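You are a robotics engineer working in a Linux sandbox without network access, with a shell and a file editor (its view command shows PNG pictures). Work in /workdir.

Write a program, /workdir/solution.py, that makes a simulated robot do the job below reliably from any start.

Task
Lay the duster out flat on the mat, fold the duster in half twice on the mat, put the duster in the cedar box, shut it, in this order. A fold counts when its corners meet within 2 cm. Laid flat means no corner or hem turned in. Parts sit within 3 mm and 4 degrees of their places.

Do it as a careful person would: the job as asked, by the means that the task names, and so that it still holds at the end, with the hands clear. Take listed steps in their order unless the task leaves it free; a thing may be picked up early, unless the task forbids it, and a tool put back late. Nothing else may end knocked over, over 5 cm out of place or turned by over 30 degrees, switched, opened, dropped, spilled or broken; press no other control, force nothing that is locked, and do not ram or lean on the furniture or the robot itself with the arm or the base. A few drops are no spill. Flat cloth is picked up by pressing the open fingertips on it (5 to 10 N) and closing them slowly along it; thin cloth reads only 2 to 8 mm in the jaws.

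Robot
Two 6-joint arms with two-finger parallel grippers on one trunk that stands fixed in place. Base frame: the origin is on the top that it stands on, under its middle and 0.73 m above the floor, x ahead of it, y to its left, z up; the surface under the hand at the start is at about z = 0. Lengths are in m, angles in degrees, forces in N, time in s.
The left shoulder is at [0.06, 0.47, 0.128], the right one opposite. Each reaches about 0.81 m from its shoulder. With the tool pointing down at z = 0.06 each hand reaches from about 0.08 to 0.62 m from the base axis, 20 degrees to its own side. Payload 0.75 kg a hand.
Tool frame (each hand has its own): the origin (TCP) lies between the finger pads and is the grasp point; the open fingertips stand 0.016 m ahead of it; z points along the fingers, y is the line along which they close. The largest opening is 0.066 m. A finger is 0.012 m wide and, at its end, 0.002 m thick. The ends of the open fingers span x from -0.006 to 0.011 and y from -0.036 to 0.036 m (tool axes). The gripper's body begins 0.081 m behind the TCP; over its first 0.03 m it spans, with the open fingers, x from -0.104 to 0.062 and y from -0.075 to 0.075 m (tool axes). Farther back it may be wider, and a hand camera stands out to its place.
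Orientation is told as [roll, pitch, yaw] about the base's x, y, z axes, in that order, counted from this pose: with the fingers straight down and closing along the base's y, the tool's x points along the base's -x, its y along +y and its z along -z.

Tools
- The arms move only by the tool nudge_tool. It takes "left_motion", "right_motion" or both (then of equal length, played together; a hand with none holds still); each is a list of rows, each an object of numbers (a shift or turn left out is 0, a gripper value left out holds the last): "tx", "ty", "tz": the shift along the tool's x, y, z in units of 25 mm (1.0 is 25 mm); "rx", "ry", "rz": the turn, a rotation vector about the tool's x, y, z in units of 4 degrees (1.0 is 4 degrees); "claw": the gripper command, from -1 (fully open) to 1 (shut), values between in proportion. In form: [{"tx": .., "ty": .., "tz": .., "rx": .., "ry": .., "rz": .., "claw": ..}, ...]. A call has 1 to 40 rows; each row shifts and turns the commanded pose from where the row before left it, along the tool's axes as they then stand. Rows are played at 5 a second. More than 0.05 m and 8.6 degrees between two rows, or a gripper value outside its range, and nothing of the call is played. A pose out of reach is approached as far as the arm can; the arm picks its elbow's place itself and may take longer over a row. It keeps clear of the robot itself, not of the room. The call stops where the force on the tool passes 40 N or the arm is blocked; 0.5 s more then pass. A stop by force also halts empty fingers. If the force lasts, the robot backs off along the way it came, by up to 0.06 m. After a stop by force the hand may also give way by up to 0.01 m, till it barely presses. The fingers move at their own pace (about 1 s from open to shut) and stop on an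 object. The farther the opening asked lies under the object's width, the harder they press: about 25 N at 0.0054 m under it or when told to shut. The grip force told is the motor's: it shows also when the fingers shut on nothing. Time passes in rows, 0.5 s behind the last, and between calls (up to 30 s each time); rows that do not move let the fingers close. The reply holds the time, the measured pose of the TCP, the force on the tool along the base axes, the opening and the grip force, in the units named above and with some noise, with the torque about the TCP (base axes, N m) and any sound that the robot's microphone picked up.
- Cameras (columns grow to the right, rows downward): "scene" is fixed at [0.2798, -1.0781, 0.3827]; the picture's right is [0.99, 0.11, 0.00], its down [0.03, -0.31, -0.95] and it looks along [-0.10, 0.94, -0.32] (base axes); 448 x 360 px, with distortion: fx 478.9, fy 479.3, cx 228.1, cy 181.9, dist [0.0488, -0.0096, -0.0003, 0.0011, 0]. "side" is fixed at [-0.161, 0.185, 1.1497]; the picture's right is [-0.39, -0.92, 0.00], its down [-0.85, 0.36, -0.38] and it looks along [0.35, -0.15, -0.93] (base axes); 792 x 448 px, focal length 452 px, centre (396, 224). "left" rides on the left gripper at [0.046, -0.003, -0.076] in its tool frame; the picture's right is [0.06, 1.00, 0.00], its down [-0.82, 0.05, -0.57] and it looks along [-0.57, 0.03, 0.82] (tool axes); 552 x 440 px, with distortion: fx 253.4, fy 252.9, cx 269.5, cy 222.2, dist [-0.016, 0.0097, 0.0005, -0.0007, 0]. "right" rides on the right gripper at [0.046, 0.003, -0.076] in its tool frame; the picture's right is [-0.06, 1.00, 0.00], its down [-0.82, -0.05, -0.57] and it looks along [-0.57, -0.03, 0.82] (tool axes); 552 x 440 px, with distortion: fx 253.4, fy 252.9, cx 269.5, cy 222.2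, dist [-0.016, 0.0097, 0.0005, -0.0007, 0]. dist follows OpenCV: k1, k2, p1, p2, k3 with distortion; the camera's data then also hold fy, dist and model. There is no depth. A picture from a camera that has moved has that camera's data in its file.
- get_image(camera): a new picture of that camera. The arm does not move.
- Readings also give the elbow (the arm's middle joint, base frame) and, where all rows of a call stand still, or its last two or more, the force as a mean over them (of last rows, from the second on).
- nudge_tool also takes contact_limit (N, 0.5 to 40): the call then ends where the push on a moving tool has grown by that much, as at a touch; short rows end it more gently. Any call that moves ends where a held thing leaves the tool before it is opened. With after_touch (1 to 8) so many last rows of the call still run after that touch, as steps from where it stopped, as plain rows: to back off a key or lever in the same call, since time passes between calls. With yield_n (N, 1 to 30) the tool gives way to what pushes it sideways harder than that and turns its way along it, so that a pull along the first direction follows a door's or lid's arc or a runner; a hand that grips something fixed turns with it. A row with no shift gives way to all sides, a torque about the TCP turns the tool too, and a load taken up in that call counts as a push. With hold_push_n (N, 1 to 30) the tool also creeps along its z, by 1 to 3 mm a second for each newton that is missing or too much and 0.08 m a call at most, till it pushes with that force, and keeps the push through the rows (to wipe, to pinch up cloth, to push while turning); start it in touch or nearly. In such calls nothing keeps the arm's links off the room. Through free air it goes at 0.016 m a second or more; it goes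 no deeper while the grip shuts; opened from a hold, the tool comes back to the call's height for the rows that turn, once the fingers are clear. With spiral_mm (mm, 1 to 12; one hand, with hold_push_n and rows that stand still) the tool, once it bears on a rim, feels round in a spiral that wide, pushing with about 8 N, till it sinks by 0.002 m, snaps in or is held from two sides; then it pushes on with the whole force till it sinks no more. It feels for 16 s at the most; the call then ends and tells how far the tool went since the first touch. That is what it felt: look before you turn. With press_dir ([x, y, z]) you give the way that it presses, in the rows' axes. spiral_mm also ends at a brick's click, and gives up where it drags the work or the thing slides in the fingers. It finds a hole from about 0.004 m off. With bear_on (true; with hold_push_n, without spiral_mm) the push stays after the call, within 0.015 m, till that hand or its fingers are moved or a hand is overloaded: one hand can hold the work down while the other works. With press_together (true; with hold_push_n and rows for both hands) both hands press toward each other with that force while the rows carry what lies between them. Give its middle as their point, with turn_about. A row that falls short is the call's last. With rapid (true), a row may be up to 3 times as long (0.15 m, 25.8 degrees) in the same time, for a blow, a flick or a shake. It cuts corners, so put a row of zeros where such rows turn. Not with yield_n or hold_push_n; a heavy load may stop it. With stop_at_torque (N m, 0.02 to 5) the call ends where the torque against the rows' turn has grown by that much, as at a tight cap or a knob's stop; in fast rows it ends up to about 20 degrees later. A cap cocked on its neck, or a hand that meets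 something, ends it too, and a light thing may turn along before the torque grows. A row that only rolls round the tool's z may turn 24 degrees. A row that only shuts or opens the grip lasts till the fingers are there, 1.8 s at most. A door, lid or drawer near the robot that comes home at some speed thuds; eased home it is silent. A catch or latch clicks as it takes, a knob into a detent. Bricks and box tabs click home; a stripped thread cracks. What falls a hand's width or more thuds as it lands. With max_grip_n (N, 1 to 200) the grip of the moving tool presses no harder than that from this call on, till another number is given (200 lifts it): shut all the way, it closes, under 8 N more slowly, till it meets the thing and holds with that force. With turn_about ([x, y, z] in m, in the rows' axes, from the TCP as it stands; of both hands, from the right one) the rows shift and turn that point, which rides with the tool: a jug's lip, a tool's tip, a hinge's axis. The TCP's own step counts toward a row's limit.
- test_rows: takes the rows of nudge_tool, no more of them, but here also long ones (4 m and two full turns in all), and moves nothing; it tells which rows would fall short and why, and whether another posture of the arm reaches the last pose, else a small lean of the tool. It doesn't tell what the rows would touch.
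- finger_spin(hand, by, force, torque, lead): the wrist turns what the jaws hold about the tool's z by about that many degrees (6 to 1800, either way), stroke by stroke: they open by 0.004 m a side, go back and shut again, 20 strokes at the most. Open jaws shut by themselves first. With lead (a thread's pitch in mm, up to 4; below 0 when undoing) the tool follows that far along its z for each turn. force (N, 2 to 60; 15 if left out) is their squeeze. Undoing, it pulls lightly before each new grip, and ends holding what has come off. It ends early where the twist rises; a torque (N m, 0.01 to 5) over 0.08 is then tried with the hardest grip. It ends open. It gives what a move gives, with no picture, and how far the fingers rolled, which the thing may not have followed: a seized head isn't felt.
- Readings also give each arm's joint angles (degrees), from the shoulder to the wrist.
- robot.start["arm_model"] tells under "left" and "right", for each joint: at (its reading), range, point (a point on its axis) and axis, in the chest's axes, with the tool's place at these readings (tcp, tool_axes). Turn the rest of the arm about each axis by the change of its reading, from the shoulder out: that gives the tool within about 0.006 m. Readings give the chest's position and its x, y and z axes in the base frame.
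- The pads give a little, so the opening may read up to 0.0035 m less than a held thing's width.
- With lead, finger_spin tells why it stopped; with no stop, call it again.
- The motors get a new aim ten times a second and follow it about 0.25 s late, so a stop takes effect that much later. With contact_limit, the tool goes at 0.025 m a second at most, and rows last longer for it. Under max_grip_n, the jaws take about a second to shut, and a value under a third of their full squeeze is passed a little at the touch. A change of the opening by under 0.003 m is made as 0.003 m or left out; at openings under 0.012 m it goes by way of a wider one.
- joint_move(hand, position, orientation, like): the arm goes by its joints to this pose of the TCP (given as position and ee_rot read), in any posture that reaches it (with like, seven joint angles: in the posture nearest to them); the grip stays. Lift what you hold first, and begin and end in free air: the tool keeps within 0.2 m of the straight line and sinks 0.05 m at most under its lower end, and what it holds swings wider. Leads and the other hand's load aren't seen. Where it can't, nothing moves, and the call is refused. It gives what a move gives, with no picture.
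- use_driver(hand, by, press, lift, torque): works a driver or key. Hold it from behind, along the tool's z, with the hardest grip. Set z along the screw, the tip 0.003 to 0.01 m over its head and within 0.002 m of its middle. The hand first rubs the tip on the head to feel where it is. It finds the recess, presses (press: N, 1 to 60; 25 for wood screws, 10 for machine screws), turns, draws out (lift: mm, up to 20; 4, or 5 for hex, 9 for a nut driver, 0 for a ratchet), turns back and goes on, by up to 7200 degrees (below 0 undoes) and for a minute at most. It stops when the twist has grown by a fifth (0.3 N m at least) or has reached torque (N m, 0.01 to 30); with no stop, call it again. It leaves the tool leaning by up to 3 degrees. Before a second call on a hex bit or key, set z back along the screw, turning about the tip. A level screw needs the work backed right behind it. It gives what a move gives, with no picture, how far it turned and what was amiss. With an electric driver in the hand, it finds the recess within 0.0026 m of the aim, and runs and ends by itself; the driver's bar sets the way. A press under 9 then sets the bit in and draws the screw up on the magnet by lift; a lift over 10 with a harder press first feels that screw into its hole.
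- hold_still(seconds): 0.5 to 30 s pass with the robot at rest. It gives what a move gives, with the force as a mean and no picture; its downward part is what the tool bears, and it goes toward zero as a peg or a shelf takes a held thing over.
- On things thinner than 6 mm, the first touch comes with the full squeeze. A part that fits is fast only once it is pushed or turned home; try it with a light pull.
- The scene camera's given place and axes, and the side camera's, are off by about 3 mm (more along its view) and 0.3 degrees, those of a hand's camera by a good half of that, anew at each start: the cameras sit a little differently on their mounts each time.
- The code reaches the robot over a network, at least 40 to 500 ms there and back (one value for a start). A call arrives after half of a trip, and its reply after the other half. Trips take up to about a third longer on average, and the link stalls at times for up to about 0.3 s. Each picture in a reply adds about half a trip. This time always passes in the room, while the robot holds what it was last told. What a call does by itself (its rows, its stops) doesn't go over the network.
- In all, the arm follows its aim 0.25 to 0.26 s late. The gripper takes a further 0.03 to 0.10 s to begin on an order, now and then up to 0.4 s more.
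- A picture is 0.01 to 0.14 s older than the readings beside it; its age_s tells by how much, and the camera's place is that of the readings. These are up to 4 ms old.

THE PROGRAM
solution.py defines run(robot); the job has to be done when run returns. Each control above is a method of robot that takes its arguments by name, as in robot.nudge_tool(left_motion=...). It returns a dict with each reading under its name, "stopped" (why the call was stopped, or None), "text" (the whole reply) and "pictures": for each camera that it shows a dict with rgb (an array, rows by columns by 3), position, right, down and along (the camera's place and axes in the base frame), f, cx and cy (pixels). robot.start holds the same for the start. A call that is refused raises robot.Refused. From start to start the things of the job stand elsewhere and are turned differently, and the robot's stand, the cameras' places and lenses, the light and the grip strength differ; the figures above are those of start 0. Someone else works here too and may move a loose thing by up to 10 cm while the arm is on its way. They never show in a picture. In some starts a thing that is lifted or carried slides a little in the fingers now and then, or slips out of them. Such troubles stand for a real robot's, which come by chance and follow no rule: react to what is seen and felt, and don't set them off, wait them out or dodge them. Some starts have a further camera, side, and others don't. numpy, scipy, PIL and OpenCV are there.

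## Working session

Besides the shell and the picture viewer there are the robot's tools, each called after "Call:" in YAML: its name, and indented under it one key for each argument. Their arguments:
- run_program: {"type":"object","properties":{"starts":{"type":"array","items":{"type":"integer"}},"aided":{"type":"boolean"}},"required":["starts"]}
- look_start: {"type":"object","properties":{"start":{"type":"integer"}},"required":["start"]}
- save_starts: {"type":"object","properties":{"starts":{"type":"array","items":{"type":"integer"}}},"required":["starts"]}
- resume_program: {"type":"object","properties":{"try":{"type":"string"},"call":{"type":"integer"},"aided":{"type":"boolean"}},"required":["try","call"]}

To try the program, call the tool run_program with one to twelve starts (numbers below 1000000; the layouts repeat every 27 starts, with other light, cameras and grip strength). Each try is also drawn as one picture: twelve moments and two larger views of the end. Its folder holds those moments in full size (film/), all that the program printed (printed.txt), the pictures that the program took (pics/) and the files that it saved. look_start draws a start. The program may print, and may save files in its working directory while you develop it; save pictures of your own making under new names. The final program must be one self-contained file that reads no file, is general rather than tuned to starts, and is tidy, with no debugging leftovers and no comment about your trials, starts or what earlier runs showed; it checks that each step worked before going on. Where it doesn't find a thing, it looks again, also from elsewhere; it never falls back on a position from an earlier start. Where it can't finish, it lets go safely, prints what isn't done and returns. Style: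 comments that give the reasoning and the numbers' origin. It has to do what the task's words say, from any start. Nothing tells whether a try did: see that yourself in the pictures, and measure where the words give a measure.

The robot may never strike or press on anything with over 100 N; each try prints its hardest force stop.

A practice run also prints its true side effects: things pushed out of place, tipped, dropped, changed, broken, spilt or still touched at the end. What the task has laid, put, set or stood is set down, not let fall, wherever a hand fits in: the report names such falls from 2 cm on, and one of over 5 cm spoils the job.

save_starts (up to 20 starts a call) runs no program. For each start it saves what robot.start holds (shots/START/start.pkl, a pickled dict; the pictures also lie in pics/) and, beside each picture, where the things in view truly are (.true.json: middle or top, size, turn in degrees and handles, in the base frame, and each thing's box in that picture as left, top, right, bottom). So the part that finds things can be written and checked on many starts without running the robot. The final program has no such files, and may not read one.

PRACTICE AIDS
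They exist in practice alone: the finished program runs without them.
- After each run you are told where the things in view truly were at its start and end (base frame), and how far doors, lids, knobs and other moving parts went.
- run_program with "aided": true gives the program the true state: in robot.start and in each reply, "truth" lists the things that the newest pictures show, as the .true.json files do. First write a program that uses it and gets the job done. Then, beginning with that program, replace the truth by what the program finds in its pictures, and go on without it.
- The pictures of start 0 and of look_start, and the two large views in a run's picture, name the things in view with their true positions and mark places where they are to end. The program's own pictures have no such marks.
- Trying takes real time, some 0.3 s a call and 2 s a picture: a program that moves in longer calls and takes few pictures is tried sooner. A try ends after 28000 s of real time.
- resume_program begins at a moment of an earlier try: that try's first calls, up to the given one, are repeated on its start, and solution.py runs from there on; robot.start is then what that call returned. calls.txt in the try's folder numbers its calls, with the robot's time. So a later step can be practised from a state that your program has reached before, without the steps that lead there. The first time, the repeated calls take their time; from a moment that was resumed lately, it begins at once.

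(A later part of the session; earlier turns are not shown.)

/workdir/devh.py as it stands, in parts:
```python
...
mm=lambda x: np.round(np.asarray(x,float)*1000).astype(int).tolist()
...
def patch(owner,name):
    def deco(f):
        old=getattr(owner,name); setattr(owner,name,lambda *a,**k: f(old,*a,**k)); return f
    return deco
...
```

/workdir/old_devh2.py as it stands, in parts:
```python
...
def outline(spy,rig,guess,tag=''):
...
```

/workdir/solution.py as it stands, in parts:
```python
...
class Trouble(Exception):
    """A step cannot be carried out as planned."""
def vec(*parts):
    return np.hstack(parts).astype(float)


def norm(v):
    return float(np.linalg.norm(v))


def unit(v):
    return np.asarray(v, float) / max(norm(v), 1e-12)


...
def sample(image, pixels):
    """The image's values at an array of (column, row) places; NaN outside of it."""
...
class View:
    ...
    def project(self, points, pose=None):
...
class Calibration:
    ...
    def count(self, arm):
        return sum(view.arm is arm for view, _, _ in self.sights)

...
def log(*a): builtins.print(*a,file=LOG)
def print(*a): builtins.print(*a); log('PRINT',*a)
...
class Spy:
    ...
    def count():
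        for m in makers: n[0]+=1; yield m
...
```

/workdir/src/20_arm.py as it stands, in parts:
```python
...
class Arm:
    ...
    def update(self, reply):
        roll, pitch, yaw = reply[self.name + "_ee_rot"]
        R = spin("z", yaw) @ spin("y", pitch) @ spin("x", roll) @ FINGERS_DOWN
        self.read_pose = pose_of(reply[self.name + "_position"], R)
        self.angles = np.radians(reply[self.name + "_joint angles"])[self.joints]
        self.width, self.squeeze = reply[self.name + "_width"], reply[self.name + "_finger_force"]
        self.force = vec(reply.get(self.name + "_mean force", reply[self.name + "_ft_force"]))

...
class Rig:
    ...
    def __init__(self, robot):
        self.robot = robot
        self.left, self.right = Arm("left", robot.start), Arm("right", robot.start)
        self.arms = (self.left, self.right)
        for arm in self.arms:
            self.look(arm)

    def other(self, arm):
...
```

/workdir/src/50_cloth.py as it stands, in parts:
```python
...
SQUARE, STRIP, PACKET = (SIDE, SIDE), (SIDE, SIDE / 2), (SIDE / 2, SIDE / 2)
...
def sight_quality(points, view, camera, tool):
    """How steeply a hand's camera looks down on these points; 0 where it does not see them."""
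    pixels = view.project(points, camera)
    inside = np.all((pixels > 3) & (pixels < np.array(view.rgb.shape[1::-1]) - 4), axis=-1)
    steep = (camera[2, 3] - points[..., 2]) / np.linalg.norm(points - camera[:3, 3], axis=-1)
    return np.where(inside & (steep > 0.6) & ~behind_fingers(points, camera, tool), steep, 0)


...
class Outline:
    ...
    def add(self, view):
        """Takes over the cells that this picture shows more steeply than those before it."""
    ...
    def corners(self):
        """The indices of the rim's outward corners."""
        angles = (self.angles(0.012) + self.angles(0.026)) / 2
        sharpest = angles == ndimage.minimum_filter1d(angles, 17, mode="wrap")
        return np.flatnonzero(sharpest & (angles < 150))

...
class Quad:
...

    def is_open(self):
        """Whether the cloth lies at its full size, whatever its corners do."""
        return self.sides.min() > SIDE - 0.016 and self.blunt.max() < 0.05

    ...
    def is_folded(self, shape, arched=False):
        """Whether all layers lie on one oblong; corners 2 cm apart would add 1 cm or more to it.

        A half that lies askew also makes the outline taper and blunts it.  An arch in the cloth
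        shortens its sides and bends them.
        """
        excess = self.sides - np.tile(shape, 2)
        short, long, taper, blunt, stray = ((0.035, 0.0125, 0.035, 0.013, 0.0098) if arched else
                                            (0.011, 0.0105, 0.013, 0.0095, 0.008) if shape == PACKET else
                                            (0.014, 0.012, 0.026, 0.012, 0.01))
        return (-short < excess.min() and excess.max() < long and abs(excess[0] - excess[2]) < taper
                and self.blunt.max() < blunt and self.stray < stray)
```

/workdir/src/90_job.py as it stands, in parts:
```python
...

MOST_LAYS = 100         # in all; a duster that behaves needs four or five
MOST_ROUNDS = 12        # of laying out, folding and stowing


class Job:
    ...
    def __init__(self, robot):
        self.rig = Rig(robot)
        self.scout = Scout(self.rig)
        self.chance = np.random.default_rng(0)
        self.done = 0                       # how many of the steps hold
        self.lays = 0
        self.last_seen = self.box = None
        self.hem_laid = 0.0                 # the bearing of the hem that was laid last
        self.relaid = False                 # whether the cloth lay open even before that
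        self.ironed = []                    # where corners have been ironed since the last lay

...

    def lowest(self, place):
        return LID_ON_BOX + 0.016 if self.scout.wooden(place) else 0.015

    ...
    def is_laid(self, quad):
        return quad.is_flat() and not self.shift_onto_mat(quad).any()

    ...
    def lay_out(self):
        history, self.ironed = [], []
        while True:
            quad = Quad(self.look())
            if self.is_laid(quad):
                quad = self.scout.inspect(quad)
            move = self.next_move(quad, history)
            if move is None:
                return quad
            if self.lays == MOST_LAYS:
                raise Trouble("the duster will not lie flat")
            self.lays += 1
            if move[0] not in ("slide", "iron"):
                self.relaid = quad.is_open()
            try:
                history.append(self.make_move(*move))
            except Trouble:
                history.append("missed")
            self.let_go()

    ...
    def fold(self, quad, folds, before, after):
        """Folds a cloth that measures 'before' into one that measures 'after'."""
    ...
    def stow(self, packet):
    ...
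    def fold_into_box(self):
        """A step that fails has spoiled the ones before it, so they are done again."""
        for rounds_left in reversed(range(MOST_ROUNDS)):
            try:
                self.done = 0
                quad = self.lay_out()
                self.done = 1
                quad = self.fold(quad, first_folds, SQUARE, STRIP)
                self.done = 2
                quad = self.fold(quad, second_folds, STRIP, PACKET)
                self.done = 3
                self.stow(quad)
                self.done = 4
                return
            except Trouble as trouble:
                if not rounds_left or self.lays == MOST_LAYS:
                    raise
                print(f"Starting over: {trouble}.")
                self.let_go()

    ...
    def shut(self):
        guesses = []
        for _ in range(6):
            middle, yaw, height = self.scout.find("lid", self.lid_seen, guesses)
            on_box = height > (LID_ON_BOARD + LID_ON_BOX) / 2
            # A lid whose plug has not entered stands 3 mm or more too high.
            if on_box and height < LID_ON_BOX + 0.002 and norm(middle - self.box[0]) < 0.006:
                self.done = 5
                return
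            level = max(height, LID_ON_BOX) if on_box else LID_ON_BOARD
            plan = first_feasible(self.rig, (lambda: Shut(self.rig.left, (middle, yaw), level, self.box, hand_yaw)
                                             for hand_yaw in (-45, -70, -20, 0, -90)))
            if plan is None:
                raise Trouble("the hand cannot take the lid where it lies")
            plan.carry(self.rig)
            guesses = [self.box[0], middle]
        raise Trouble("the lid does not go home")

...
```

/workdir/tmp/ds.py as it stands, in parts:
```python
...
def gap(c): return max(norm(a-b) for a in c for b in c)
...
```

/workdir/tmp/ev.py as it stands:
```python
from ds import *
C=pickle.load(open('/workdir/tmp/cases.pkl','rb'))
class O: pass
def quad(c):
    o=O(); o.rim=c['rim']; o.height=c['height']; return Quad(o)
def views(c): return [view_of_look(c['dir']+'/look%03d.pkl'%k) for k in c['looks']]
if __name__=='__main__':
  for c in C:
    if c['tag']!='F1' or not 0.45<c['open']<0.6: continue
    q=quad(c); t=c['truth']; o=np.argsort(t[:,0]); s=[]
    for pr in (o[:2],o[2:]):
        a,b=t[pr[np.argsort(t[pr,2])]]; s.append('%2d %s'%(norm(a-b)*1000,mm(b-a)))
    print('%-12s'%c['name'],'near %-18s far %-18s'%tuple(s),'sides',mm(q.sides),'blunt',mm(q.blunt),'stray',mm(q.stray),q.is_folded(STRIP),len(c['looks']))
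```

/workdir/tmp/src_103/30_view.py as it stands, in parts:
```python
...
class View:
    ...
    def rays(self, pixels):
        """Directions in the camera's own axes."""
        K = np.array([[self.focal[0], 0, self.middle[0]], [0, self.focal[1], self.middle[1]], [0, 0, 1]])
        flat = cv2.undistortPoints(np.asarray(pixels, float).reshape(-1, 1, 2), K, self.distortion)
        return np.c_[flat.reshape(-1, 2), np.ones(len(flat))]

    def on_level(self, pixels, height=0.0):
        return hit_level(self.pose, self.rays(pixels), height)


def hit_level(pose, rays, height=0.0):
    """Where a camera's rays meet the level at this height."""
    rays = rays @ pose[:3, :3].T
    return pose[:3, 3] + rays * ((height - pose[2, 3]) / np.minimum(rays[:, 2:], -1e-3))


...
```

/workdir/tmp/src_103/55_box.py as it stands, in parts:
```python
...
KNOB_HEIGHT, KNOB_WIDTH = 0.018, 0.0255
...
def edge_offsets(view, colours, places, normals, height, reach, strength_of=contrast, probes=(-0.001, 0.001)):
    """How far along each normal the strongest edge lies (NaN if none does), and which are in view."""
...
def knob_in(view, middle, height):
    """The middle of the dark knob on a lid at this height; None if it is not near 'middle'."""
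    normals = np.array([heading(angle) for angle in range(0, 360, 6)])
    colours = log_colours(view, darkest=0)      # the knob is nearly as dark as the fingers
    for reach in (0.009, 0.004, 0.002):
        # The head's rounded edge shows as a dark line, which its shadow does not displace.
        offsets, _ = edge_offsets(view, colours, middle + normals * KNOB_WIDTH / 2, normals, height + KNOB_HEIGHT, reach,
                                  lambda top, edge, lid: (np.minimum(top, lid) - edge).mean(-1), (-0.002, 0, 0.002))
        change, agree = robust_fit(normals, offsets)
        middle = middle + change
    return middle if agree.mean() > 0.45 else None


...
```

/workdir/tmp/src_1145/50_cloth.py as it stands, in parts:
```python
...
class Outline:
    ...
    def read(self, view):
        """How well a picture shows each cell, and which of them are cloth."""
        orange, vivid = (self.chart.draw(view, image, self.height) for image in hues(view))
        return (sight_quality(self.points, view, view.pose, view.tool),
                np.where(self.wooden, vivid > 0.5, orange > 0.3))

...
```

```bash
cd /workdir && cp -r src tmp/src_106 && python3 - <<'E'
import re
def sub(f,a,b):
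    s=open('src/'+f).read(); assert s.count(a)==1,(f,a,s.count(a)); open('src/'+f,'w').write(s.replace(a,b))
sub('50_cloth.py','''    def is_open(self):''','''    def stagger(self):
        """How far the top layer's corner lies inside the near right one, where the outline cannot show it.

        A hem shades the layer under it, and so shows as a step of 4 % or more in the green.
        """
        corner, height = self.corners[0], self.outline.height
        view = max(self.outline.views, key=lambda view: sight_quality(vec(corner, height), view, view.pose, view.tool))
        sides = [unit(self.corners[index] - corner) for index in (1, 3)]
        insets, ways, found = np.arange(-0.002, 0.03, 0.0005), np.arange(0.03, 0.075, 0.002), []
        lines = insets[:, None, None] + np.outer(np.linspace(-0.2, 0.2, 21), ways - 0.015)
        for along, inward in (sides, sides[::-1]):
            points = vec(corner, height) + ways[:, None] * vec(along, 0) + lines[..., None] * vec(inward, 0)
            green = np.nan_to_num(sample(np.log(view.rgb[..., 1] + 3), view.project(points)))
            steps = np.quantile(green[5:] - green[:-5], 0.25, axis=2).max(1)
            hems = (steps == ndimage.maximum_filter1d(steps, 9)) & (steps > 0.04)
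            found.append(max(((insets[5:] + insets[:-5]) / 2)[hems], default=0.0))
        return norm(found)

    def is_open(self):''')
sub('50_cloth.py','''        shortens its sides and bends them.
        """''','''        shortens its sides and bends them.  A packet's corners also lie about 12 mm apart in height,
        which leaves 16 mm on the level.
        """''')
sub('50_cloth.py','''                and self.blunt.max() < blunt and self.stray < stray)''','''                and self.blunt.max() < blunt and self.stray < stray and (shape != PACKET or self.stagger() < 0.016))''')
sub('20_arm.py','''        self.robot = robot
''','''        self.robot, self.time = robot, 0.0
''')
sub('20_arm.py','''            for arm in self.arms:
                arm.update(reply)
''','''            self.time = reply["t"]
            for arm in self.arms:
                arm.update(reply)
''')
sub('90_job.py','''MOST_LAYS = 100         # in all; a duster that behaves needs four or five
MOST_ROUNDS = 12        # of laying out, folding and stowing
''','''# A lay takes 40 s, and a round of laying out, folding and stowing 400 s or more.
MOST_TIME = 3000        # seconds; no lay is begun after that
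MOST_ROUNDS = 12
''')
sub('90_job.py','''        self.lays = 0
''','')
sub('90_job.py','''            if self.lays == MOST_LAYS:
                raise Trouble("the duster will not lie flat")
            self.lays += 1
''','''            if self.rig.time > MOST_TIME:
                raise Trouble("the duster does not lie flat, and the time is up")
''')
sub('90_job.py','''                quad = self.lay_out()
                self.done = 1
                quad = self.fold(quad, first_folds, SQUARE, STRIP)
                self.done = 2
                quad = self.fold(quad, second_folds, STRIP, PACKET)
                self.done = 3
                self.stow(quad)
                self.done = 4
                return
            except Trouble as trouble:
                if not rounds_left or self.lays == MOST_LAYS:
                    raise
                print(f"Starting over: {trouble}.")
''','''                quad = self.lay_out()
                self.step_done()
                quad = self.fold(quad, first_folds, SQUARE, STRIP)
                self.step_done()
                quad = self.fold(quad, second_folds, STRIP, PACKET)
                self.step_done()
                self.stow(quad)
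                self.step_done()
                return
            except Trouble as trouble:
                if not rounds_left or self.rig.time > MOST_TIME:
                    raise
                print(f"{self.rig.time:.0f} s: starting over, as {trouble}.")
''')
sub('90_job.py','''                self.done = 5
                return
''','''                self.step_done()
                return
''')
sub('90_job.py','''    def lowest(self, place):''','''    def step_done(self):
        print(f"{self.rig.time:.0f} s: done and checked: {self.STEPS[self.done]}.")
        self.done += 1

    def lowest(self, place):''')
E
python3 build.py && awk 'length>120{print FILENAME":"FNR": "length}' src/*.py
python3 - <<'E'
import ast,re
s=open('/workdir/solution.py').read(); t=ast.parse(s)
names=set()
for n in ast.walk(t):
    if isinstance(n,(ast.FunctionDef,ast.ClassDef)): names.add(n.name)
    elif isinstance(n,ast.Name) and isinstance(n.ctx,ast.Store): names.add(n.id)
    elif isinstance(n,ast.Attribute) and isinstance(n.ctx,ast.Store): names.add(n.attr)
    elif isinstance(n,ast.arg): names.add(n.arg)
loads={n.id for n in ast.walk(t) if isinstance(n,ast.Name) and isinstance(n.ctx,ast.Load)}|{n.attr for n in ast.walk(t) if isinstance(n,ast.Attribute) and isinstance(n.ctx,ast.Load)}
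print('never loaded',sorted(names-loads))
for f in ast.walk(t):
    if isinstance(f,ast.FunctionDef):
        st={n.id for n in ast.walk(f) if isinstance(n,ast.Name) and isinstance(n.ctx,ast.Store)}|{a.arg for a in f.args.args}
        ld={n.id for n in ast.walk(f) if isinstance(n,ast.Name) and isinstance(n.ctx,ast.Load)}
        if st-ld-{'_','self'}: print(f.name,st-ld)
E
```

```text
src/55_box.py:102: 121
never loaded ['_', '__init__', 'on_level']
```

```bash
cd /workdir/tmp && cat > top2.py <<'E'
from ev import *
import time
for i,c in enumerate(C):
    if c['tag']=='F1' or gap(c['truth'])>0.045: continue
    q=quad(c); q.outline.views=[v for v in views(c) if v is not None]
    if not q.outline.views: continue
    t0=time.process_time(); s=q.stagger()
    print('%d %s g%d s%d %d;'%(i,c['tag'],gap(c['truth'])*1000,s*1000,q.is_folded(PACKET,c['tag']=='box')),end=' ')
print(time.process_time()-t0)
E
python3 top2.py
```

```text
3 F2 g20 s0 1; 4 box g17 s9 1; 11 F2 g28 s15 0; 12 box g42 s0 1; 14 F2 g12 s14 1; 16 F2 g22 s0 0; 18 F2 g26 s0 1; 19 box g29 s0 1; 21 F2 g13 s1 1; 22 box g11 s1 1; 24 F2 g14 s4 1; 25 box g17 s9 1; 27 F2 g14 s9 1; 28 box g13 s9 1; 30 F2 g17 s14 1; 31 box g14 s1 1; 33 F2 g19 s21 0; 34 box g16 s14 1; 37 F2 g28 s4 0; 38 box g28 s0 1; 39 box g27 s0 1; 40 box g28 s0 1; 42 F2 g9 s0 1; 43 box g9 s1 1; 45 F2 g15 s5 1; 46 box g15 s0 1; 48 F2 g23 s8 0; 49 box g20 s9 1; 51 F2 g16 s9 1; 52 box g18 s10 0; 54 F2 g32 s4 0; 56 F2 g33 s19 0; 58 F2 g31 s19 0; 60 F2 g26 s15 0; 62 F2 g15 s0 0; 64 F2 g33 s12 0; 65 box g36 s7 0; 67 F2 g18 s1 1; 68 box g17 s12 1; 71 F2 g8 s3 1; 72 box g21 s8 0; 75 F2 g13 s2 1; 76 box g14 s1 1; 79 F2 g18 s14 0; 81 F2 g15 s8 1; 82 box g15 s11 1; 83 box g20 s16 0; 86 F2 g11 s11 1; 87 box g14 s1 1; 89 F2 g19 s11 1; 91 F2 g28 s28 0; 92 box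 g30 s2 0; 93 F2 g12 s12 1; 94 box g22 s16 0; 96 F2 g22 s9 1; 97 box g14 s14 1; 99 F2 g27 s14 0; 101 F2 g15 s0 1; 102 box g10 s0 1; 104 F2 g18 s10 1; 105 box g25 s19 0; 107 F2 g11 s3 1; 108 box g12 s0 1; 111 F2 g18 s6 1; 112 box g15 s8 1; 114 F2 g9 s3 1; 115 box g15 s12 0; 117 F2 g24 s0 0; 119 F2 g15 s10 1; 120 box g18 s9 1; 122 F2 g11 s6 1; 123 box g12 s7 1; 125 F2 g13 s0 1; 126 box g33 s27 0; 127 F2 g18 s10 1; 128 F2 g18 s9 1; 129 box g17 s10 0; 0.011050502999999878
```

```bash
cd /workdir && python3 - <<'E'
def sub(f,a,b):
    s=open('src/'+f).read(); assert s.count(a)==1,(f,a,s.count(a)); open('src/'+f,'w').write(s.replace(a,b))
sub('30_view.py','''
    def on_level(self, pixels, height=0.0):
        return hit_level(self.pose, self.rays(pixels), height)
''','')
sub('55_box.py','''        offsets, _ = edge_offsets(view, colours, middle + normals * KNOB_WIDTH / 2, normals, height + KNOB_HEIGHT, reach,
''','''        places = middle + normals * KNOB_WIDTH / 2
        offsets, _ = edge_offsets(view, colours, places, normals, height + KNOB_HEIGHT, reach,
''')
E
cat > exp.py <<'E'
class Enough(Exception): pass
@patch(Job,'next_move')
def _(old,job,q,h):
    if job.rig.time>360 and not job.is_laid(q): raise Enough
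    return old(job,q,h)
@patch(Job,'lay_out')
def _(old,job):
    if job.rig.time>200: raise Enough
    return old(job)
@patch(Job,'fold')
def _(old,job,q,folds,*a):
    if job.rig.time>400 and folds is first_folds: raise Enough
    return old(job,q,folds,*a)
@patch(Quad,'stagger')
def _(old,q):
    s=old(q); log('ACT stagger',mm(s)); return s
E
python3 build.py 99 devh.py exp.py
```

```text
(no output)
```

Call:
run_program:
  starts: [74,77,78,79,80,81,83,86,87,88,90,94]
  aided: true

```text
start 74: the program ran to its end; ended at 367 s after 184 calls; force stops 0; side effects: none; picture: runs/107_start74/film.png
truly, at the start (base frame, m): duster middle [0.349, -0.484, 0.016], its own corners [[0.405, -0.562, 0.004], [0.318, -0.561, 0.019], [0.277, -0.356, 0.005], [0.425, -0.522, 0.008]], 32% lying open; mat top [0.158, -0.131, 0.0], turned 90.0 degrees; duster box top [0.288, 0.204, 0.017], turned -180.0 degrees; cedar lid middle [0.052, 0.259, 0.027], turned -83.0 degrees; cedar box middle [0.288, 0.204, 0.035], turned -90.0 degrees; cedar box job board middle [0.183, 0.204, 0.006], turned -90.0 degrees
truly, at the end (base frame, m): duster middle [0.339, -0.154, 0.003], its own corners [[0.388, -0.016, 0.004], [0.412, -0.266, 0.003], [0.235, -0.311, 0.003], [0.195, -0.042, 0.001]], 83% lying open; mat top [0.158, -0.131, 0.0], turned 90.0 degrees; duster box top [0.288, 0.204, 0.017], turned -180.0 degrees; cedar lid middle [0.052, 0.259, 0.027], turned -83.0 degrees; cedar box middle [0.288, 0.204, 0.035], turned -90.0 degrees; cedar box job board middle [0.183, 0.204, 0.006], turned -90.0 degrees

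start 77: the program ran to its end; ended at 407 s after 261 calls; force stops 7, the hardest at 61 N; side effects: fitting bench is still touched; duster is still touched; picture: runs/107_start77/film.png
truly, at the start (base frame, m): duster middle [0.336, -0.464, 0.016], its own corners [[0.354, -0.586, 0.021], [0.281, -0.553, 0.001], [0.337, -0.335, 0.001], [0.428, -0.484, 0.001]], 35% lying open; mat top [0.158, -0.131, 0.0], turned 90.0 degrees; duster box top [0.288, 0.204, 0.017], turned -180.0 degrees; cedar lid middle [0.063, 0.204, 0.027], turned -90.0 degrees; cedar box middle [0.288, 0.204, 0.035], turned -90.0 degrees; cedar box job board middle [0.183, 0.204, 0.006], turned -90.0 degrees
truly, at the end (base frame, m): duster middle [0.199, -0.072, 0.004], its own corners [[0.123, -0.127, 0.002], [0.124, -0.122, 0.001], [0.131, -0.125, 0.014], [0.126, -0.126, 0.005]], 27% lying open; mat top [0.158, -0.131, 0.0], turned 90.0 degrees; duster box top [0.297, 0.212, 0.017], turned -180.0 degrees; cedar lid middle [0.063, 0.204, 0.027], turned -90.0 degrees; cedar box job board middle [0.183, 0.204, 0.006], turned -90.0 degrees; cedar box middle [0.297, 0.212, 0.035], turned -90.0 degrees
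216 s: done and checked: lay the duster out flat.
257 s: done and checked: fold it once.
321 s: done and checked: fold it again.
406 s: starting over, as a hand was stopped on its way: stopped in row 3 (left hand): the force on the tool passed its limit at 45 N (the readings are from after the stop); the commanded pose is now the measured one.

start 78: the program ran to its end; ended at 388 s after 234 calls; force stops 0; side effects: none; picture: runs/107_start78/film.png
truly, at the start (base frame, m): duster middle [0.316, -0.509, 0.017], its own corners [[0.38, -0.597, 0.005], [0.292, -0.585, 0.023], [0.266, -0.393, 0.001], [0.388, -0.537, 0.008]], 32% lying open; mat top [0.158, -0.131, 0.0], turned 90.0 degrees; duster box top [0.288, 0.204, 0.017], turned -180.0 degrees; cedar lid middle [0.063, 0.204, 0.027], turned -90.0 degrees; cedar box middle [0.288, 0.204, 0.035], turned -90.0 degrees; cedar box job board middle [0.183, 0.204, 0.006], turned -90.0 degrees
truly, at the end (base frame, m): duster middle [0.279, 0.221, 0.041], its own corners [[0.297, 0.061, 0.024], [0.327, 0.268, 0.029], [0.215, 0.357, 0.003], [0.239, 0.28, 0.024]], 30% lying open; mat top [0.158, -0.131, 0.0], turned 90.0 degrees; duster box top [0.288, 0.204, 0.017], turned -180.0 degrees; cedar lid middle [0.063, 0.204, 0.027], turned -90.0 degrees; cedar box middle [0.288, 0.204, 0.035], turned -90.0 degrees; cedar box job board middle [0.183, 0.204, 0.006], turned -90.0 degrees
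387 s: starting over, as the box is not in sight.

start 79: the program ran to its end; ended at 405 s after 210 calls; force stops 2, the hardest at 40 N; side effects: none; picture: runs/107_start79/film.png
truly, at the start (base frame, m): duster middle [0.298, -0.437, 0.016], its own corners [[0.384, -0.487, 0.001], [0.305, -0.522, 0.006], [0.206, -0.349, 0.001], [0.382, -0.432, 0.008]], 34% lying open; mat top [0.158, -0.131, 0.0], turned 90.0 degrees; duster box top [0.288, 0.204, 0.017], turned -180.0 degrees; cedar lid middle [0.058, 0.241, 0.027], turned -81.0 degrees; cedar box middle [0.288, 0.204, 0.035], turned -90.0 degrees; cedar box job board middle [0.183, 0.204, 0.006], turned -90.0 degrees
truly, at the end (base frame, m): duster middle [0.186, -0.15, 0.005], its own corners [[0.051, -0.022, 0.002], [0.086, -0.242, 0.001], [0.342, -0.257, 0.001], [0.238, -0.2, 0.004]], 64% lying open; mat top [0.158, -0.131, 0.0], turned 90.0 degrees; duster box top [0.288, 0.204, 0.017], turned -180.0 degrees; cedar lid middle [0.058, 0.241, 0.027], turned -81.0 degrees; cedar box middle [0.288, 0.204, 0.035], turned -90.0 degrees; cedar box job board middle [0.183, 0.204, 0.006], turned -90.0 degrees

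start 80: the program ran to its end; ended at 488 s after 288 calls; force stops 0; side effects: none; picture: runs/107_start80/film.png
truly, at the start (base frame, m): duster middle [0.314, -0.468, 0.015], its own corners [[0.335, -0.584, 0.003], [0.255, -0.55, 0.001], [0.303, -0.322, 0.002], [0.37, -0.518, 0.003]], 36% lying open; mat top [0.158, -0.131, 0.0], turned 90.0 degrees; duster box top [0.288, 0.204, 0.017], turned -180.0 degrees; cedar lid middle [0.063, 0.204, 0.027], turned -90.0 degrees; cedar box middle [0.288, 0.204, 0.035], turned -90.0 degrees; cedar box job board middle [0.183, 0.204, 0.006], turned -90.0 degrees
truly, at the end (base frame, m): duster middle [0.159, -0.118, 0.007], its own corners [[0.105, -0.191, 0.031], [0.11, -0.19, 0.002], [0.108, -0.187, 0.001], [0.117, -0.19, 0.035]], 26% lying open; mat top [0.158, -0.131, 0.0], turned 90.0 degrees; duster box top [0.288, 0.204, 0.017], turned -180.0 degrees; cedar lid middle [0.063, 0.204, 0.027], turned -90.0 degrees; cedar box middle [0.288, 0.204, 0.035], turned -90.0 degrees; cedar box job board middle [0.183, 0.204, 0.006], turned -90.0 degrees
378 s: done and checked: lay the duster out flat.
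422 s: done and checked: fold it once.
487 s: starting over, as the fold's corners do not meet.

start 81: the program ran to its end; ended at 376 s after 189 calls; force stops 0; side effects: none; picture: runs/107_start81/film.png
truly, at the start (base frame, m): duster middle [0.335, -0.489, 0.015], its own corners [[0.339, -0.611, 0.025], [0.289, -0.561, 0.018], [0.284, -0.347, 0.003], [0.419, -0.525, 0.023]], 36% lying open; mat top [0.158, -0.131, 0.0], turned 90.0 degrees; duster box top [0.288, 0.204, 0.017], turned -180.0 degrees; cedar lid middle [0.04, 0.225, 0.027], turned -79.0 degrees; cedar box middle [0.288, 0.204, 0.035], turned -90.0 degrees; cedar box job board middle [0.183, 0.204, 0.006], turned -90.0 degrees
truly, at the end (base frame, m): duster middle [0.19, -0.116, 0.005], its own corners [[0.068, 0.02, 0.005], [0.132, -0.134, 0.001], [0.357, -0.168, 0.001], [0.124, -0.215, 0.004]], 46% lying open; mat top [0.158, -0.131, 0.0], turned 90.0 degrees; duster box top [0.288, 0.204, 0.017], turned -180.0 degrees; cedar lid middle [0.04, 0.225, 0.027], turned -79.0 degrees; cedar box middle [0.288, 0.204, 0.035], turned -90.0 degrees; cedar box job board middle [0.183, 0.204, 0.006], turned -90.0 degrees

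start 83: the program ran to its end; ended at 391 s after 244 calls; force stops 0; side effects: none; picture: runs/107_start83/film.png
truly, at the start (base frame, m): duster middle [0.329, -0.473, 0.015], its own corners [[0.402, -0.538, 0.001], [0.339, -0.585, 0.001], [0.267, -0.367, 0.001], [0.412, -0.475, 0.01]], 36% lying open; mat top [0.158, -0.131, 0.0], turned 90.0 degrees; duster box top [0.288, 0.204, 0.017], turned -180.0 degrees; cedar lid middle [0.063, 0.204, 0.027], turned -90.0 degrees; cedar box middle [0.288, 0.204, 0.035], turned -90.0 degrees; cedar box job board middle [0.183, 0.204, 0.006], turned -90.0 degrees
truly, at the end (base frame, m): duster middle [0.209, -0.109, 0.003], its own corners [[0.069, -0.178, 0.001], [0.085, -0.184, 0.002], [0.357, -0.151, 0.001], [0.34, -0.174, 0.001]], 52% lying open; mat top [0.158, -0.131, 0.0], turned 90.0 degrees; duster box top [0.288, 0.204, 0.017], turned -180.0 degrees; cedar lid middle [0.063, 0.204, 0.027], turned -90.0 degrees; cedar box middle [0.288, 0.204, 0.035], turned -90.0 degrees; cedar box job board middle [0.183, 0.204, 0.006], turned -90.0 degrees
346 s: done and checked: lay the duster out flat.
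391 s: starting over, as the fold's corners do not meet.

start 86: the program ran to its end; ended at 418 s after 233 calls; force stops 0; side effects: none; picture: runs/107_start86/film.png
truly, at the start (base frame, m): duster middle [0.269, -0.467, 0.017], its own corners [[0.33, -0.558, 0.006], [0.255, -0.54, 0.025], [0.195, -0.348, 0.003], [0.332, -0.5, 0.007]], 30% lying open; mat top [0.158, -0.131, 0.0], turned 90.0 degrees; duster box top [0.288, 0.204, 0.017], turned -180.0 degrees; cedar lid middle [0.063, 0.204, 0.027], turned -90.0 degrees; cedar box middle [0.288, 0.204, 0.035], turned -90.0 degrees; cedar box job board middle [0.183, 0.204, 0.006], turned -90.0 degrees
truly, at the end (base frame, m): duster middle [0.367, -0.151, 0.004], its own corners [[0.404, 0.038, 0.021], [0.291, -0.122, 0.001], [0.389, -0.346, 0.001], [0.256, -0.181, 0.015]], 53% lying open; mat top [0.158, -0.131, 0.0], turned 90.0 degrees; duster box top [0.288, 0.204, 0.017], turned -180.0 degrees; cedar lid middle [0.063, 0.204, 0.027], turned -90.0 degrees; cedar box middle [0.288, 0.204, 0.035], turned -90.0 degrees; cedar box job board middle [0.183, 0.204, 0.006], turned -90.0 degrees

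start 87: the program ran to its end; ended at 280 s after 181 calls; force stops 0; side effects: none; picture: runs/107_start87/film.png
truly, at the start (base frame, m): duster middle [0.362, -0.477, 0.016], its own corners [[0.387, -0.596, 0.019], [0.314, -0.568, 0.001], [0.321, -0.334, 0.002], [0.436, -0.508, 0.023]], 36% lying open; mat top [0.158, -0.131, 0.0], turned 90.0 degrees; duster box top [0.288, 0.204, 0.017], turned -180.0 degrees; cedar lid middle [0.063, 0.204, 0.027], turned -90.0 degrees; cedar box middle [0.288, 0.204, 0.035], turned -90.0 degrees; cedar box job board middle [0.183, 0.204, 0.006], turned -90.0 degrees
truly, at the end (base frame, m): duster middle [0.174, -0.094, 0.005], its own corners [[0.107, -0.157, 0.003], [0.109, -0.157, 0.001], [0.113, -0.16, 0.005], [0.136, -0.165, 0.003]], 26% lying open; mat top [0.158, -0.131, 0.0], turned 90.0 degrees; duster box top [0.288, 0.204, 0.017], turned -180.0 degrees; cedar lid middle [0.063, 0.204, 0.027], turned -90.0 degrees; cedar box middle [0.288, 0.204, 0.035], turned -90.0 degrees; cedar box job board middle [0.183, 0.204, 0.006], turned -90.0 degrees
179 s: done and checked: lay the duster out flat.
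222 s: done and checked: fold it once.
280 s: starting over, as the fold's corners do not meet.

start 88: the program ran to its end; ended at 368 s after 180 calls; force stops 0; side effects: none; picture: runs/107_start88/film.png
truly, at the start (base frame, m): duster middle [0.35, -0.476, 0.016], its own corners [[0.375, -0.588, 0.01], [0.303, -0.555, 0.001], [0.333, -0.337, 0.002], [0.419, -0.522, 0.001]], 33% lying open; mat top [0.158, -0.131, 0.0], turned 90.0 degrees; duster box top [0.288, 0.204, 0.017], turned -180.0 degrees; cedar lid middle [0.063, 0.204, 0.027], turned -90.0 degrees; cedar box middle [0.288, 0.204, 0.035], turned -90.0 degrees; cedar box job board middle [0.183, 0.204, 0.006], turned -90.0 degrees
truly, at the end (base frame, m): duster middle [0.168, -0.164, 0.006], its own corners [[0.051, -0.021, 0.001], [0.154, -0.197, 0.01], [0.304, -0.277, 0.01], [0.076, -0.24, 0.001]], 47% lying open; mat top [0.158, -0.131, 0.0], turned 90.0 degrees; duster box top [0.288, 0.204, 0.017], turned -180.0 degrees; cedar lid middle [0.063, 0.204, 0.027], turned -90.0 degrees; cedar box middle [0.288, 0.204, 0.035], turned -90.0 degrees; cedar box job board middle [0.183, 0.204, 0.006], turned -90.0 degrees

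start 90: the program ran to its end; ended at 413 s after 227 calls; force stops 0; side effects: none; picture: runs/107_start90/film.png
truly, at the start (base frame, m): duster middle [0.342, -0.465, 0.016], its own corners [[0.372, -0.58, 0.001], [0.302, -0.533, 0.019], [0.314, -0.334, 0.001], [0.422, -0.498, 0.019]], 34% lying open; mat top [0.158, -0.131, 0.0], turned 90.0 degrees; duster box top [0.288, 0.204, 0.017], turned -180.0 degrees; cedar lid middle [0.061, 0.214, 0.027], turned -170.0 degrees; cedar box middle [0.288, 0.204, 0.035], turned -90.0 degrees; cedar box job board middle [0.183, 0.204, 0.006], turned -90.0 degrees
truly, at the end (base frame, m): duster middle [0.191, -0.136, 0.003], its own corners [[0.076, -0.293, 0.001], [0.349, -0.246, 0.001], [0.293, 0.026, 0.001], [0.067, -0.06, 0.022]], 92% lying open; mat top [0.158, -0.131, 0.0], turned 90.0 degrees; duster box top [0.288, 0.204, 0.017], turned -180.0 degrees; cedar lid middle [0.061, 0.214, 0.027], turned -170.0 degrees; cedar box middle [0.288, 0.204, 0.035], turned -90.0 degrees; cedar box job board middle [0.183, 0.204, 0.006], turned -90.0 degrees

start 94: the program ran to its end; ended at 525 s after 306 calls; force stops 0; side effects: none; picture: runs/107_start94/film.png
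truly, at the start (base frame, m): duster middle [0.327, -0.502, 0.016], its own corners [[0.377, -0.603, 0.019], [0.304, -0.578, 0.021], [0.279, -0.366, 0.007], [0.383, -0.542, 0.007]], 30% lying open; mat top [0.158, -0.131, 0.0], turned 90.0 degrees; duster box top [0.288, 0.204, 0.017], turned -180.0 degrees; cedar lid middle [0.063, 0.204, 0.027], turned -90.0 degrees; cedar box middle [0.288, 0.204, 0.035], turned -90.0 degrees; cedar box job board middle [0.183, 0.204, 0.006], turned -90.0 degrees
truly, at the end (base frame, m): duster middle [0.298, 0.209, 0.021], its own corners [[0.246, 0.15, 0.025], [0.235, 0.131, 0.018], [0.236, 0.133, 0.02], [0.238, 0.153, 0.022]], 29% lying open; mat top [0.158, -0.131, 0.0], turned 90.0 degrees; duster box top [0.288, 0.204, 0.017], turned -180.0 degrees; cedar lid middle [0.063, 0.204, 0.027], turned -90.0 degrees; cedar box middle [0.288, 0.204, 0.035], turned -90.0 degrees; cedar box job board middle [0.183, 0.204, 0.006], turned -90.0 degrees
313 s: done and checked: lay the duster out flat.
357 s: done and checked: fold it once.
431 s: done and checked: fold it again.
525 s: starting over, as the duster came unfolded in the box.
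```

```bash
cd /workdir; python3 tmp/seq.py 107; diff -r tmp/src_103 src | grep -c .; diff tmp/src_103/60_hands.py src/60_hands.py; diff tmp/src_103/70_flat.py src/70_flat.py; diff tmp/src_103/20_arm.py src/20_arm.py
```

```text
107_start74 1:start 0.34 | 2:corner 0.45 | 3:ends 0.62 | 4:hem 0.99 b6 | 5:hem 1.02 b18 | 6:iron 1.03 b10 | 7:flip 0.87 | !CRASH Traceback (most recent call last): | END t366 #184

107_start77 1:start 0.37 | 2:corner 0.44 | 3:ends 0.46 | 4:hem 1.00 b12 | 5:iron 1.01 b7 | 6:iron 1.02 b8 | !PRINT 216 s: done and checked: lay the duster out flat. | 7:F1 0.52 G[6, 15] | !PRINT 257 s: done and checked: fold it once. | 8:F2 0.26 G13 | !PRINT 321 s: done and checked: fold it again. | 9:box 0.26 G14 | !PRINT 406 s: starting over, as a hand was stopped on its way | !CRASH Traceback (most recent call last): | END t407 #261

107_start78 1:start 0.31 | 2:corner 0.48 | 3:ends 0.56 | 4:hem 1.01 b7 | 5:hem 1.02 b9 | 6:iron 1.02 b10 | 7:flip 0.83 | 8:hem 0.18 | !PRINT 387 s: starting over, as the box is not in sight. | !CRASH Traceback (most recent call last): | END t387 #234

107_start79 1:start 0.33 | 2:corner 0.39 | 3:ends 0.49 | 4:hem 0.51 | 5:hem-m 0.53 | 6:ends 0.49 | 7:hem 0.64 | !CRASH Traceback (most recent call last): | END t405 #210

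107_start80 1:start 0.36 | 2:corner 0.54 | 3:ends 0.53 | 4:hem-m 0.52 | 5:hem 0.76 | 6:hem 1.03 b16 | 7:iron 1.03 b9 | 8:slide 1.02 b6 | 9:slide 1.04 b3 | 10:slide 1.04 b4 | !PRINT 378 s: done and checked: lay the duster out flat. | 11:F1 0.52 G[4, 5] | !PRINT 422 s: done and checked: fold it once. | 12:F2 0.26 G35 | !PRINT 487 s: starting over, as the fold's corners do not mee | !CRASH Traceback (most recent call last): | END t487 #288

107_start81 1:start 0.37 | 2:corner 0.42 | 3:ends 0.52 | 4:hem 0.49 | 5:hem 0.43 | 6:hem-m 0.46 | 7:hem-m 0.46 | !CRASH Traceback (most recent call last): | END t376 #189

107_start83 1:start 0.38 | 2:corner 0.39 | 3:ends 0.52 | 4:hem 0.98 b10 | 5:iron 0.98 b15 | 6:iron 1.00 b14 | 7:flip 0.87 | 8:hem 1.04 b6 | 9:slide 1.04 b8 | 10:slide 1.04 b5 | !PRINT 346 s: done and checked: lay the duster out flat. | 11:F1 0.52 G[17, 29] | !PRINT 391 s: starting over, as the fold's corners do not mee | !CRASH Traceback (most recent call last): | END t391 #244

107_start86 1:start 0.29 | 2:corner 0.41 | 3:ends 0.51 | 4:hem 0.88 | 5:ends 0.54 | !CRASH Traceback (most recent call last): | END t417 #233

107_start87 1:start 0.37 | 2:corner 0.54 | 3:ends 0.59 | 4:hem 1.04 b4 | 5:hem 1.04 b4 | !PRINT 179 s: done and checked: lay the duster out flat. | 6:F1 0.53 G[5, 6] | !PRINT 222 s: done and checked: fold it once. | 7:F2 0.26 G30 | !PRINT 280 s: starting over, as the fold's corners do not mee | !CRASH Traceback (most recent call last): | END t280 #181

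107_start88 1:start 0.32 | 2:corner 0.51 | 3:ends 0.60 | 4:hem 0.60 | 5:ends 0.49 | 6:hem 0.44 | 7:hem-m 0.46 | !CRASH Traceback (most recent call last): | END t367 #180

107_start90 1:start 0.35 | 2:corner 0.35 | 3:ends 0.45 | 4:hem 0.71 | 5:ends 0.47 | 6:hem 0.95 b10 | 7:hem 0.94 b5 | 8:hem 0.94 b22 | !CRASH Traceback (most recent call last): | END t412 #227

107_start94 1:start 0.30 | 2:corner 0.46 | 3:ends 0.63 | 4:hem 1.00 b6 | 5:hem 1.01 b11 | 6:iron 1.00 b11 | 7:flip 0.82 | 8:hem 1.03 b5 | 9:hem 1.03 b6 | !PRINT 313 s: done and checked: lay the duster out flat. | 10:F1 0.52 G[3, 9] | !PRINT 357 s: done and checked: fold it once. | 11:F2 0.27 G12 | !PRINT 431 s: done and checked: fold it again. | 12:box 0.26 G12 | 13:box 0.27 G23 | !PRINT 525 s: starting over, as the duster came unfolded in t | !CRASH Traceback (most recent call last): | END t525 #306

240
56c56
<         self.width = reply[self.name + "_width"]
---
>         self.width, self.squeeze = reply[self.name + "_width"], reply[self.name + "_finger_force"]
159c159
<         self.robot = robot
---
>         self.robot, self.time = robot, 0.0
178a179
>             self.time = reply["t"]
```

```bash
cd /workdir && sed -n '/STEP stow/,$p' runs/107_start77/log.txt | cut -c1-260
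```

```text
STEP stow t321 #195
 #198 t324.3 l 10 [0.2735, 0.1923, 0.1863] [3.5, 25.0, -87.3] F [-5.0, 9.8, -4.7] w 0.066 0.1   
 #198 t324.3 r 10 [0.2705, -0.267, 0.2151] [0.9, 0.5, 48.1] F [6.8, 7.8, 5.1] w 0.066 0.0   
 #199 look 36 left 
FOUND box [289.6 203.1] [-0.3041] (array([289.7, 202.7,  35. ]), -90.0, 0) t324 #199
 #200 t327.4 l 8 [0.2713, 0.2723, 0.2154] [2.2, 0.2, -49.3] F [6.4, -6.1, 3.3] w 0.066 0.0   
PLAN Stow tried 1 tests 1 cpu 0.1 
 #202 t330.2 r 10 [0.2539, -0.0148, 0.042] [45.0, 1.2, 77.0] F [2.1, 1.8, 4.0] w 0.0399 0.1   
 #203 t331.2 r 2 [0.2489, -0.0177, 0.0341] [45.9, 1.9, 76.5] F [6.6, 8.0, -0.3] w 0.0399 0.0   
 #204 t332.2 r 2 [0.2505, -0.0162, 0.036] [45.7, 1.6, 76.4] F [-10.5, -11.4, 1.5] w 0.0399 0.1   
 #205 t334.0 r 6 [0.2339, -0.0396, 0.0303] [46.2, 2.3, 76.1] F [11.5, 13.5, -4.9] w 0.0399 0.1   
 #206 t336.4 r 9 [0.2425, -0.0408, 0.0284] [45.6, 1.7, 76.4] F [-8.95, -10.1, 1.71] w 0.004 25.4   
ACT nip True 0.004
 #207 t338.2 r 6 [0.2438, -0.0491, 0.0525] [68.3, 2.8, 62.3] F [9.4, 10.3, -6.8] w 0.004 24.9   
 #208 t339.2 r 2 [0.2447, -0.051, 0.0659] [68.8, 1.6, 62.3] F [10.1, 10.7, -6.0] w 0.004 25.6   
 #209 t342.6 l 13 [0.1554, -0.0169, 0.0662] [-45.6, -0.8, 1.8] F [1.6, -0.4, 2.9] w 0.066 0.0   
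 #210 t343.6 l 2 [0.1559, -0.0164, 0.059] [-45.3, -0.6, 1.7] F [-0.7, 0.7, 2.5] w 0.066 0.0   
 #211 look 37 left 
ACT shift [12, 12] target [116, -27] tip [230, -47, 57] [[118, -149, 2], [120, -144, 1], [123, -147, 13], [122, -148, 4]]
 #212 t345.4 l 5 [0.1706, -0.0152, 0.0463] [-44.9, 0.2, 1.9] F [-5.0, 9.0, 6.7] w 0.066 0.1   
 #213 t346.6 l 3 [0.1729, -0.0228, 0.0459] [-45.5, 0.3, 2.1] F [-7.2, 11.0, 14.3] w 0.066 0.1   
 #214 t347.8 l 3 [0.1762, -0.0265, 0.0362] [-45.2, 0.3, 2.0] F [-6.5, 18.5, 17.2] w 0.0657 0.0   
 #215 t349.0 l 4 [0.1784, -0.032, 0.0361] [-45.3, 0.4, 2.1] F [1.7, -4.1, -0.3] w 0.0657 0.1  STOP stopped in row 4 (left hand): the force on the tool passed its limit at 40 N (the readings are from after the  
 #216 t350.4 l 4 [0.1784, -0.0319, 0.0361] [-45.3, 0.4, 2.1] F [1.65, -3.44, -0.27] w 0.0657 0.2   
 #217 t352.2 l 6 [0.1773, 0.0026, 0.0655] [-44.8, 0.3, 2.1] F [3.0, -10.3, -5.9] w 0.066 0.1   
 #218 t353.8 r 4 [0.2445, -0.0516, 0.0675] [68.8, 1.5, 62.2] F [-0.1, -0.12, 0.15] w 0.0198 0.1   
 #219 t355.6 r 6 [0.283, -0.0726, 0.087] [68.9, 1.4, 62.1] F [-10.6, -8.2, 3.6] w 0.0198 0.0   
 #220 look 38 left bite
ACT bite False 0.066 [185, -6, 56] [5, 14, 11, 4, 14, 5] t356 #220
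 #221 t357.2 r 4 [0.284, -0.0732, 0.0455] [69.1, 1.2, 62.4] F [-2.4, -1.8, 1.8] w 0.0198 0.1  STOP stopped in row 4 (right hand): the force on the tool passed its limit at 40 N (the readings are from after the 
 #222 t359.0 r 4 [0.284, -0.0732, 0.0455] [69.1, 1.2, 62.4] F [-3.08, -1.91, 0.71] w 0.0399 0.0   
 #223 t360.4 l 4 [0.1781, 0.0055, 0.1036] [-43.6, 0.5, 2.6] F [1.0, -1.6, -7.9] w 0.066 0.1   
 #223 t360.4 r 4 [0.2812, -0.0761, 0.108] [69.5, 2.5, 62.4] F [1.3, 2.4, -6.9] w 0.0399 0.0   
 #226 t363.9 l 12 [0.2692, 0.2709, 0.2073] [2.1, 0.8, -49.1] F [1.6, -1.5, -5.8] w 0.066 0.1   
 #226 t363.9 r 12 [0.1801, -0.0962, 0.2396] [-0.2, 10.9, 43.4] F [1.7, 2.1, -6.0] w 0.0657 0.0   
 #227 look 39 right 
 #229 t366.2 r 5 [0.1304, 0.0139, 0.1905] [-0.3, 9.5, 43.5] F [-2.2, -18.8, -6.7] w 0.0657 0.0   
 #230 look 40 right 
QUAD 9 box t366 #230 open 0.26 mid [192, -83] sides [134, 135, 138, 140] diag [192, 195] blunt [4, 3, 2, 4] tip [107, 114, 105, 106] stray 3 true sides [5, 6, 4, 4] diag [8, 4] open 0.27 top 0.016 z[2, 14, 14, 1] GAPS [5, 14, 11, 4, 14, 5] [[119, -149, 2], [12
ACT stagger 5
 #233 t369.2 l 9 [0.2932, 0.1934, 0.1825] [3.2, 25.8, -87.8] F [-4.5, 10.1, -3.2] w 0.066 0.2   
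 #233 t369.2 r 9 [0.2686, -0.2684, 0.2188] [1.0, -0.1, 47.9] F [6.6, 6.1, 4.0] w 0.0657 0.0   
 #234 look 41 left 
FOUND box [294.8 203.3] [1.4674] (array([294.7, 203.7,  35. ]), -88.0, 0) t369 #234
 #235 t372.4 l 8 [0.2729, 0.2693, 0.2104] [2.5, 0.4, -49.4] F [6.4, -6.9, 4.1] w 0.066 0.1   
PLAN Stow tried 1 tests 1 cpu 0.1 
 #237 t375.2 r 10 [0.2713, -0.0116, 0.0477] [44.8, 0.6, 69.4] F [2.0, 1.7, 4.3] w 0.0399 0.1   
 #238 t376.3 r 2 [0.2695, -0.0116, 0.0385] [45.4, 1.5, 69.2] F [-6.3, -8.9, 2.9] w 0.0399 0.1   
 #239 t377.4 r 3 [0.269, -0.0113, 0.0328] [45.5, 1.6, 69.3] F [-5.3, -7.3, 3.6] w 0.0399 0.1   
 #240 t379.2 r 6 [0.256, -0.0284, 0.0303] [45.4, 0.3, 68.1] F [13.2, 12.9, 0.1] w 0.0396 0.1   
 #241 t380.4 r 3 [0.2525, -0.0318, 0.0301] [45.4, 0.3, 67.8] F [14.5, 11.4, 1.9] w 0.0396 0.1   
 #242 t382.9 r 9 [0.2464, -0.0315, 0.0249] [45.4, 0.6, 69.4] F [-9.02, -9.1, 5.24] w 0.004 24.9   
ACT nip True 0.004
 #243 t384.7 r 6 [0.2582, -0.043, 0.0561] [68.0, 2.0, 54.9] F [8.9, 9.0, -7.1] w 0.0036 25.7   
 #244 t385.6 r 2 [0.2572, -0.0437, 0.0646] [68.8, 1.6, 55.0] F [8.0, 7.3, -6.9] w 0.0036 24.8   
 #245 t388.7 l 12 [0.1755, -0.0004, 0.0593] [-44.6, -0.9, -6.1] F [1.2, -0.4, 6.5] w 0.066 0.1   
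 #246 t389.7 l 2 [0.1754, -0.0008, 0.0595] [-45.0, -0.9, -6.1] F [3.3, -11.7, 4.6] w 0.066 0.1   
 #247 look 42 left 
ACT shift [11, 8] target [135, -1] tip [243, -38, 55] [[123, -129, 2], [125, -124, 1], [129, -128, 13], [126, -128, 4]]
 #248 t391.4 l 5 [0.179, -0.008, 0.0559] [-46.2, 0.5, -5.8] F [-8.3, 2.4, 15.0] w 0.066 0.0   
 #249 t393.1 l 5 [0.1823, -0.0125, 0.0545] [-47.8, 1.7, -5.4] F [-13.4, 2.9, 29.5] w 0.066 0.1   
 #250 t394.8 l 4 [0.193, -0.0125, 0.0341] [-47.9, 0.6, -6.6] F [-1.8, 3.0, 2.1] w 0.066 0.2  STOP stopped in row 4 (left hand): the force on the tool passed its limit at 40 N (the readings are from after the  
 #251 t396.2 l 4 [0.193, -0.0125, 0.0341] [-47.9, 0.6, -6.6] F [-0.15, 0.61, -0.88] w 0.066 0.1   
 #252 t397.4 l 6 [0.1929, -0.0124, 0.0341] [-47.9, 0.5, -6.7] F [1.4, -6.1, -6.3] w 0.066 0.1  STOP stopped in row 3 (left hand): the force on the tool passed its limit at 57 N (the readings are from after the  
 #253 t399.0 r 4 [0.257, -0.0442, 0.0663] [68.9, 1.5, 55.1] F [-0.06, 0.28, -0.47] w 0.0205 0.1   
 #254 t400.8 r 6 [0.293, -0.07, 0.0828] [69.2, 2.0, 55.0] F [-6.9, -4.5, -1.7] w 0.0205 0.0   
 #255 look 43 left bite
ACT bite False 0.066 [200, -23, 26] [5, 15, 10, 4, 15, 6] t401 #255
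 #256 t403.4 r 4 [0.293, -0.07, 0.083] [69.2, 2.0, 55.0] F [-1.53, -0.81, -0.11] w 0.0406 0.2   
 #257 t404.5 l 5 [0.1931, -0.0133, 0.0339] [-46.7, 0.3, -6.6] F [-1.8, 0.6, -2.3] w 0.066 0.1  STOP stopped in row 3 (left hand): the force on the tool passed its limit at 61 N (the readings are from after the  
 #257 t404.5 r 5 [0.2935, -0.0704, 0.0848] [69.3, 2.4, 55.0] F [3.7, 2.7, 0.7] w 0.0406 0.1  STOP stopped in row 3 (left hand): the force on the tool passed its limit at 61 N (the readings are from after the  
 #260 t406.1 l 15 [0.1933, -0.0134, 0.0338] [-46.5, 0.6, -6.7] F [-0.8, 1.1, 0.7] w 0.066 0.1  STOP stopped in row 3 (left hand): the force on the tool passed its limit at 45 N (the readings are from after the  
 #260 t406.1 r 15 [0.2917, -0.0714, 0.0872] [68.0, 3.7, 55.3] F [1.6, 0.1, 4.2] w 0.066 0.0  STOP stopped in row 3 (left hand): the force on the tool passed its limit at 45 N (the readings are from after the  
PRINT 406 s: starting over, as a hand was stopped on its way: stopped in row 3 (left hand): the force on the tool passed its limit at 45 N (the readings are from after the stop); the commanded pose is now the measured one.
 #261 t407.2 l 5 [0.1935, -0.0138, 0.0335] [-45.4, 0.4, -6.6] F [-1.3, 0.6, -2.1] w 0.066 0.2  STOP stopped in row 3 (left hand): the force on the tool passed its limit at 61 N (the readings are from after the  
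 #261 t407.2 r 5 [0.2915, -0.0715, 0.0875] [68.2, 3.8, 55.3] F [4.1, 1.9, 0.5] w 0.066 0.1  STOP stopped in row 3 (left hand): the force on the tool passed its limit at 61 N (the readings are from after the  
CRASH Traceback (most recent call last):
  File "solution.py", line 2367, in run
    try: main()
         ~~~~^^
  File "solution.py", line 2363, in main
    def main(): _run(SPY)
                ~~~~^^^^^
  File "solution.py", line 2238, in run
    job.fold_into_box()
    ~~~~~~~~~~~~~~~~~^^
  File "solution.py", line 2186, in fold_into_box
    quad = self.lay_out()
  File "solution.py", line 2286, in <lambda>
    old=getattr(owner,name); setattr(owner,name,lambda *a,**k: f(old,*a,**k)); return f
                                                               ~^^^^^^^^^^^^
  File "solution.py", line 2432, in _
    if job.rig.time>200: raise Enough
                         ^^^^^^^^^^^^
<run_path>.Enough

END t407 #261
```

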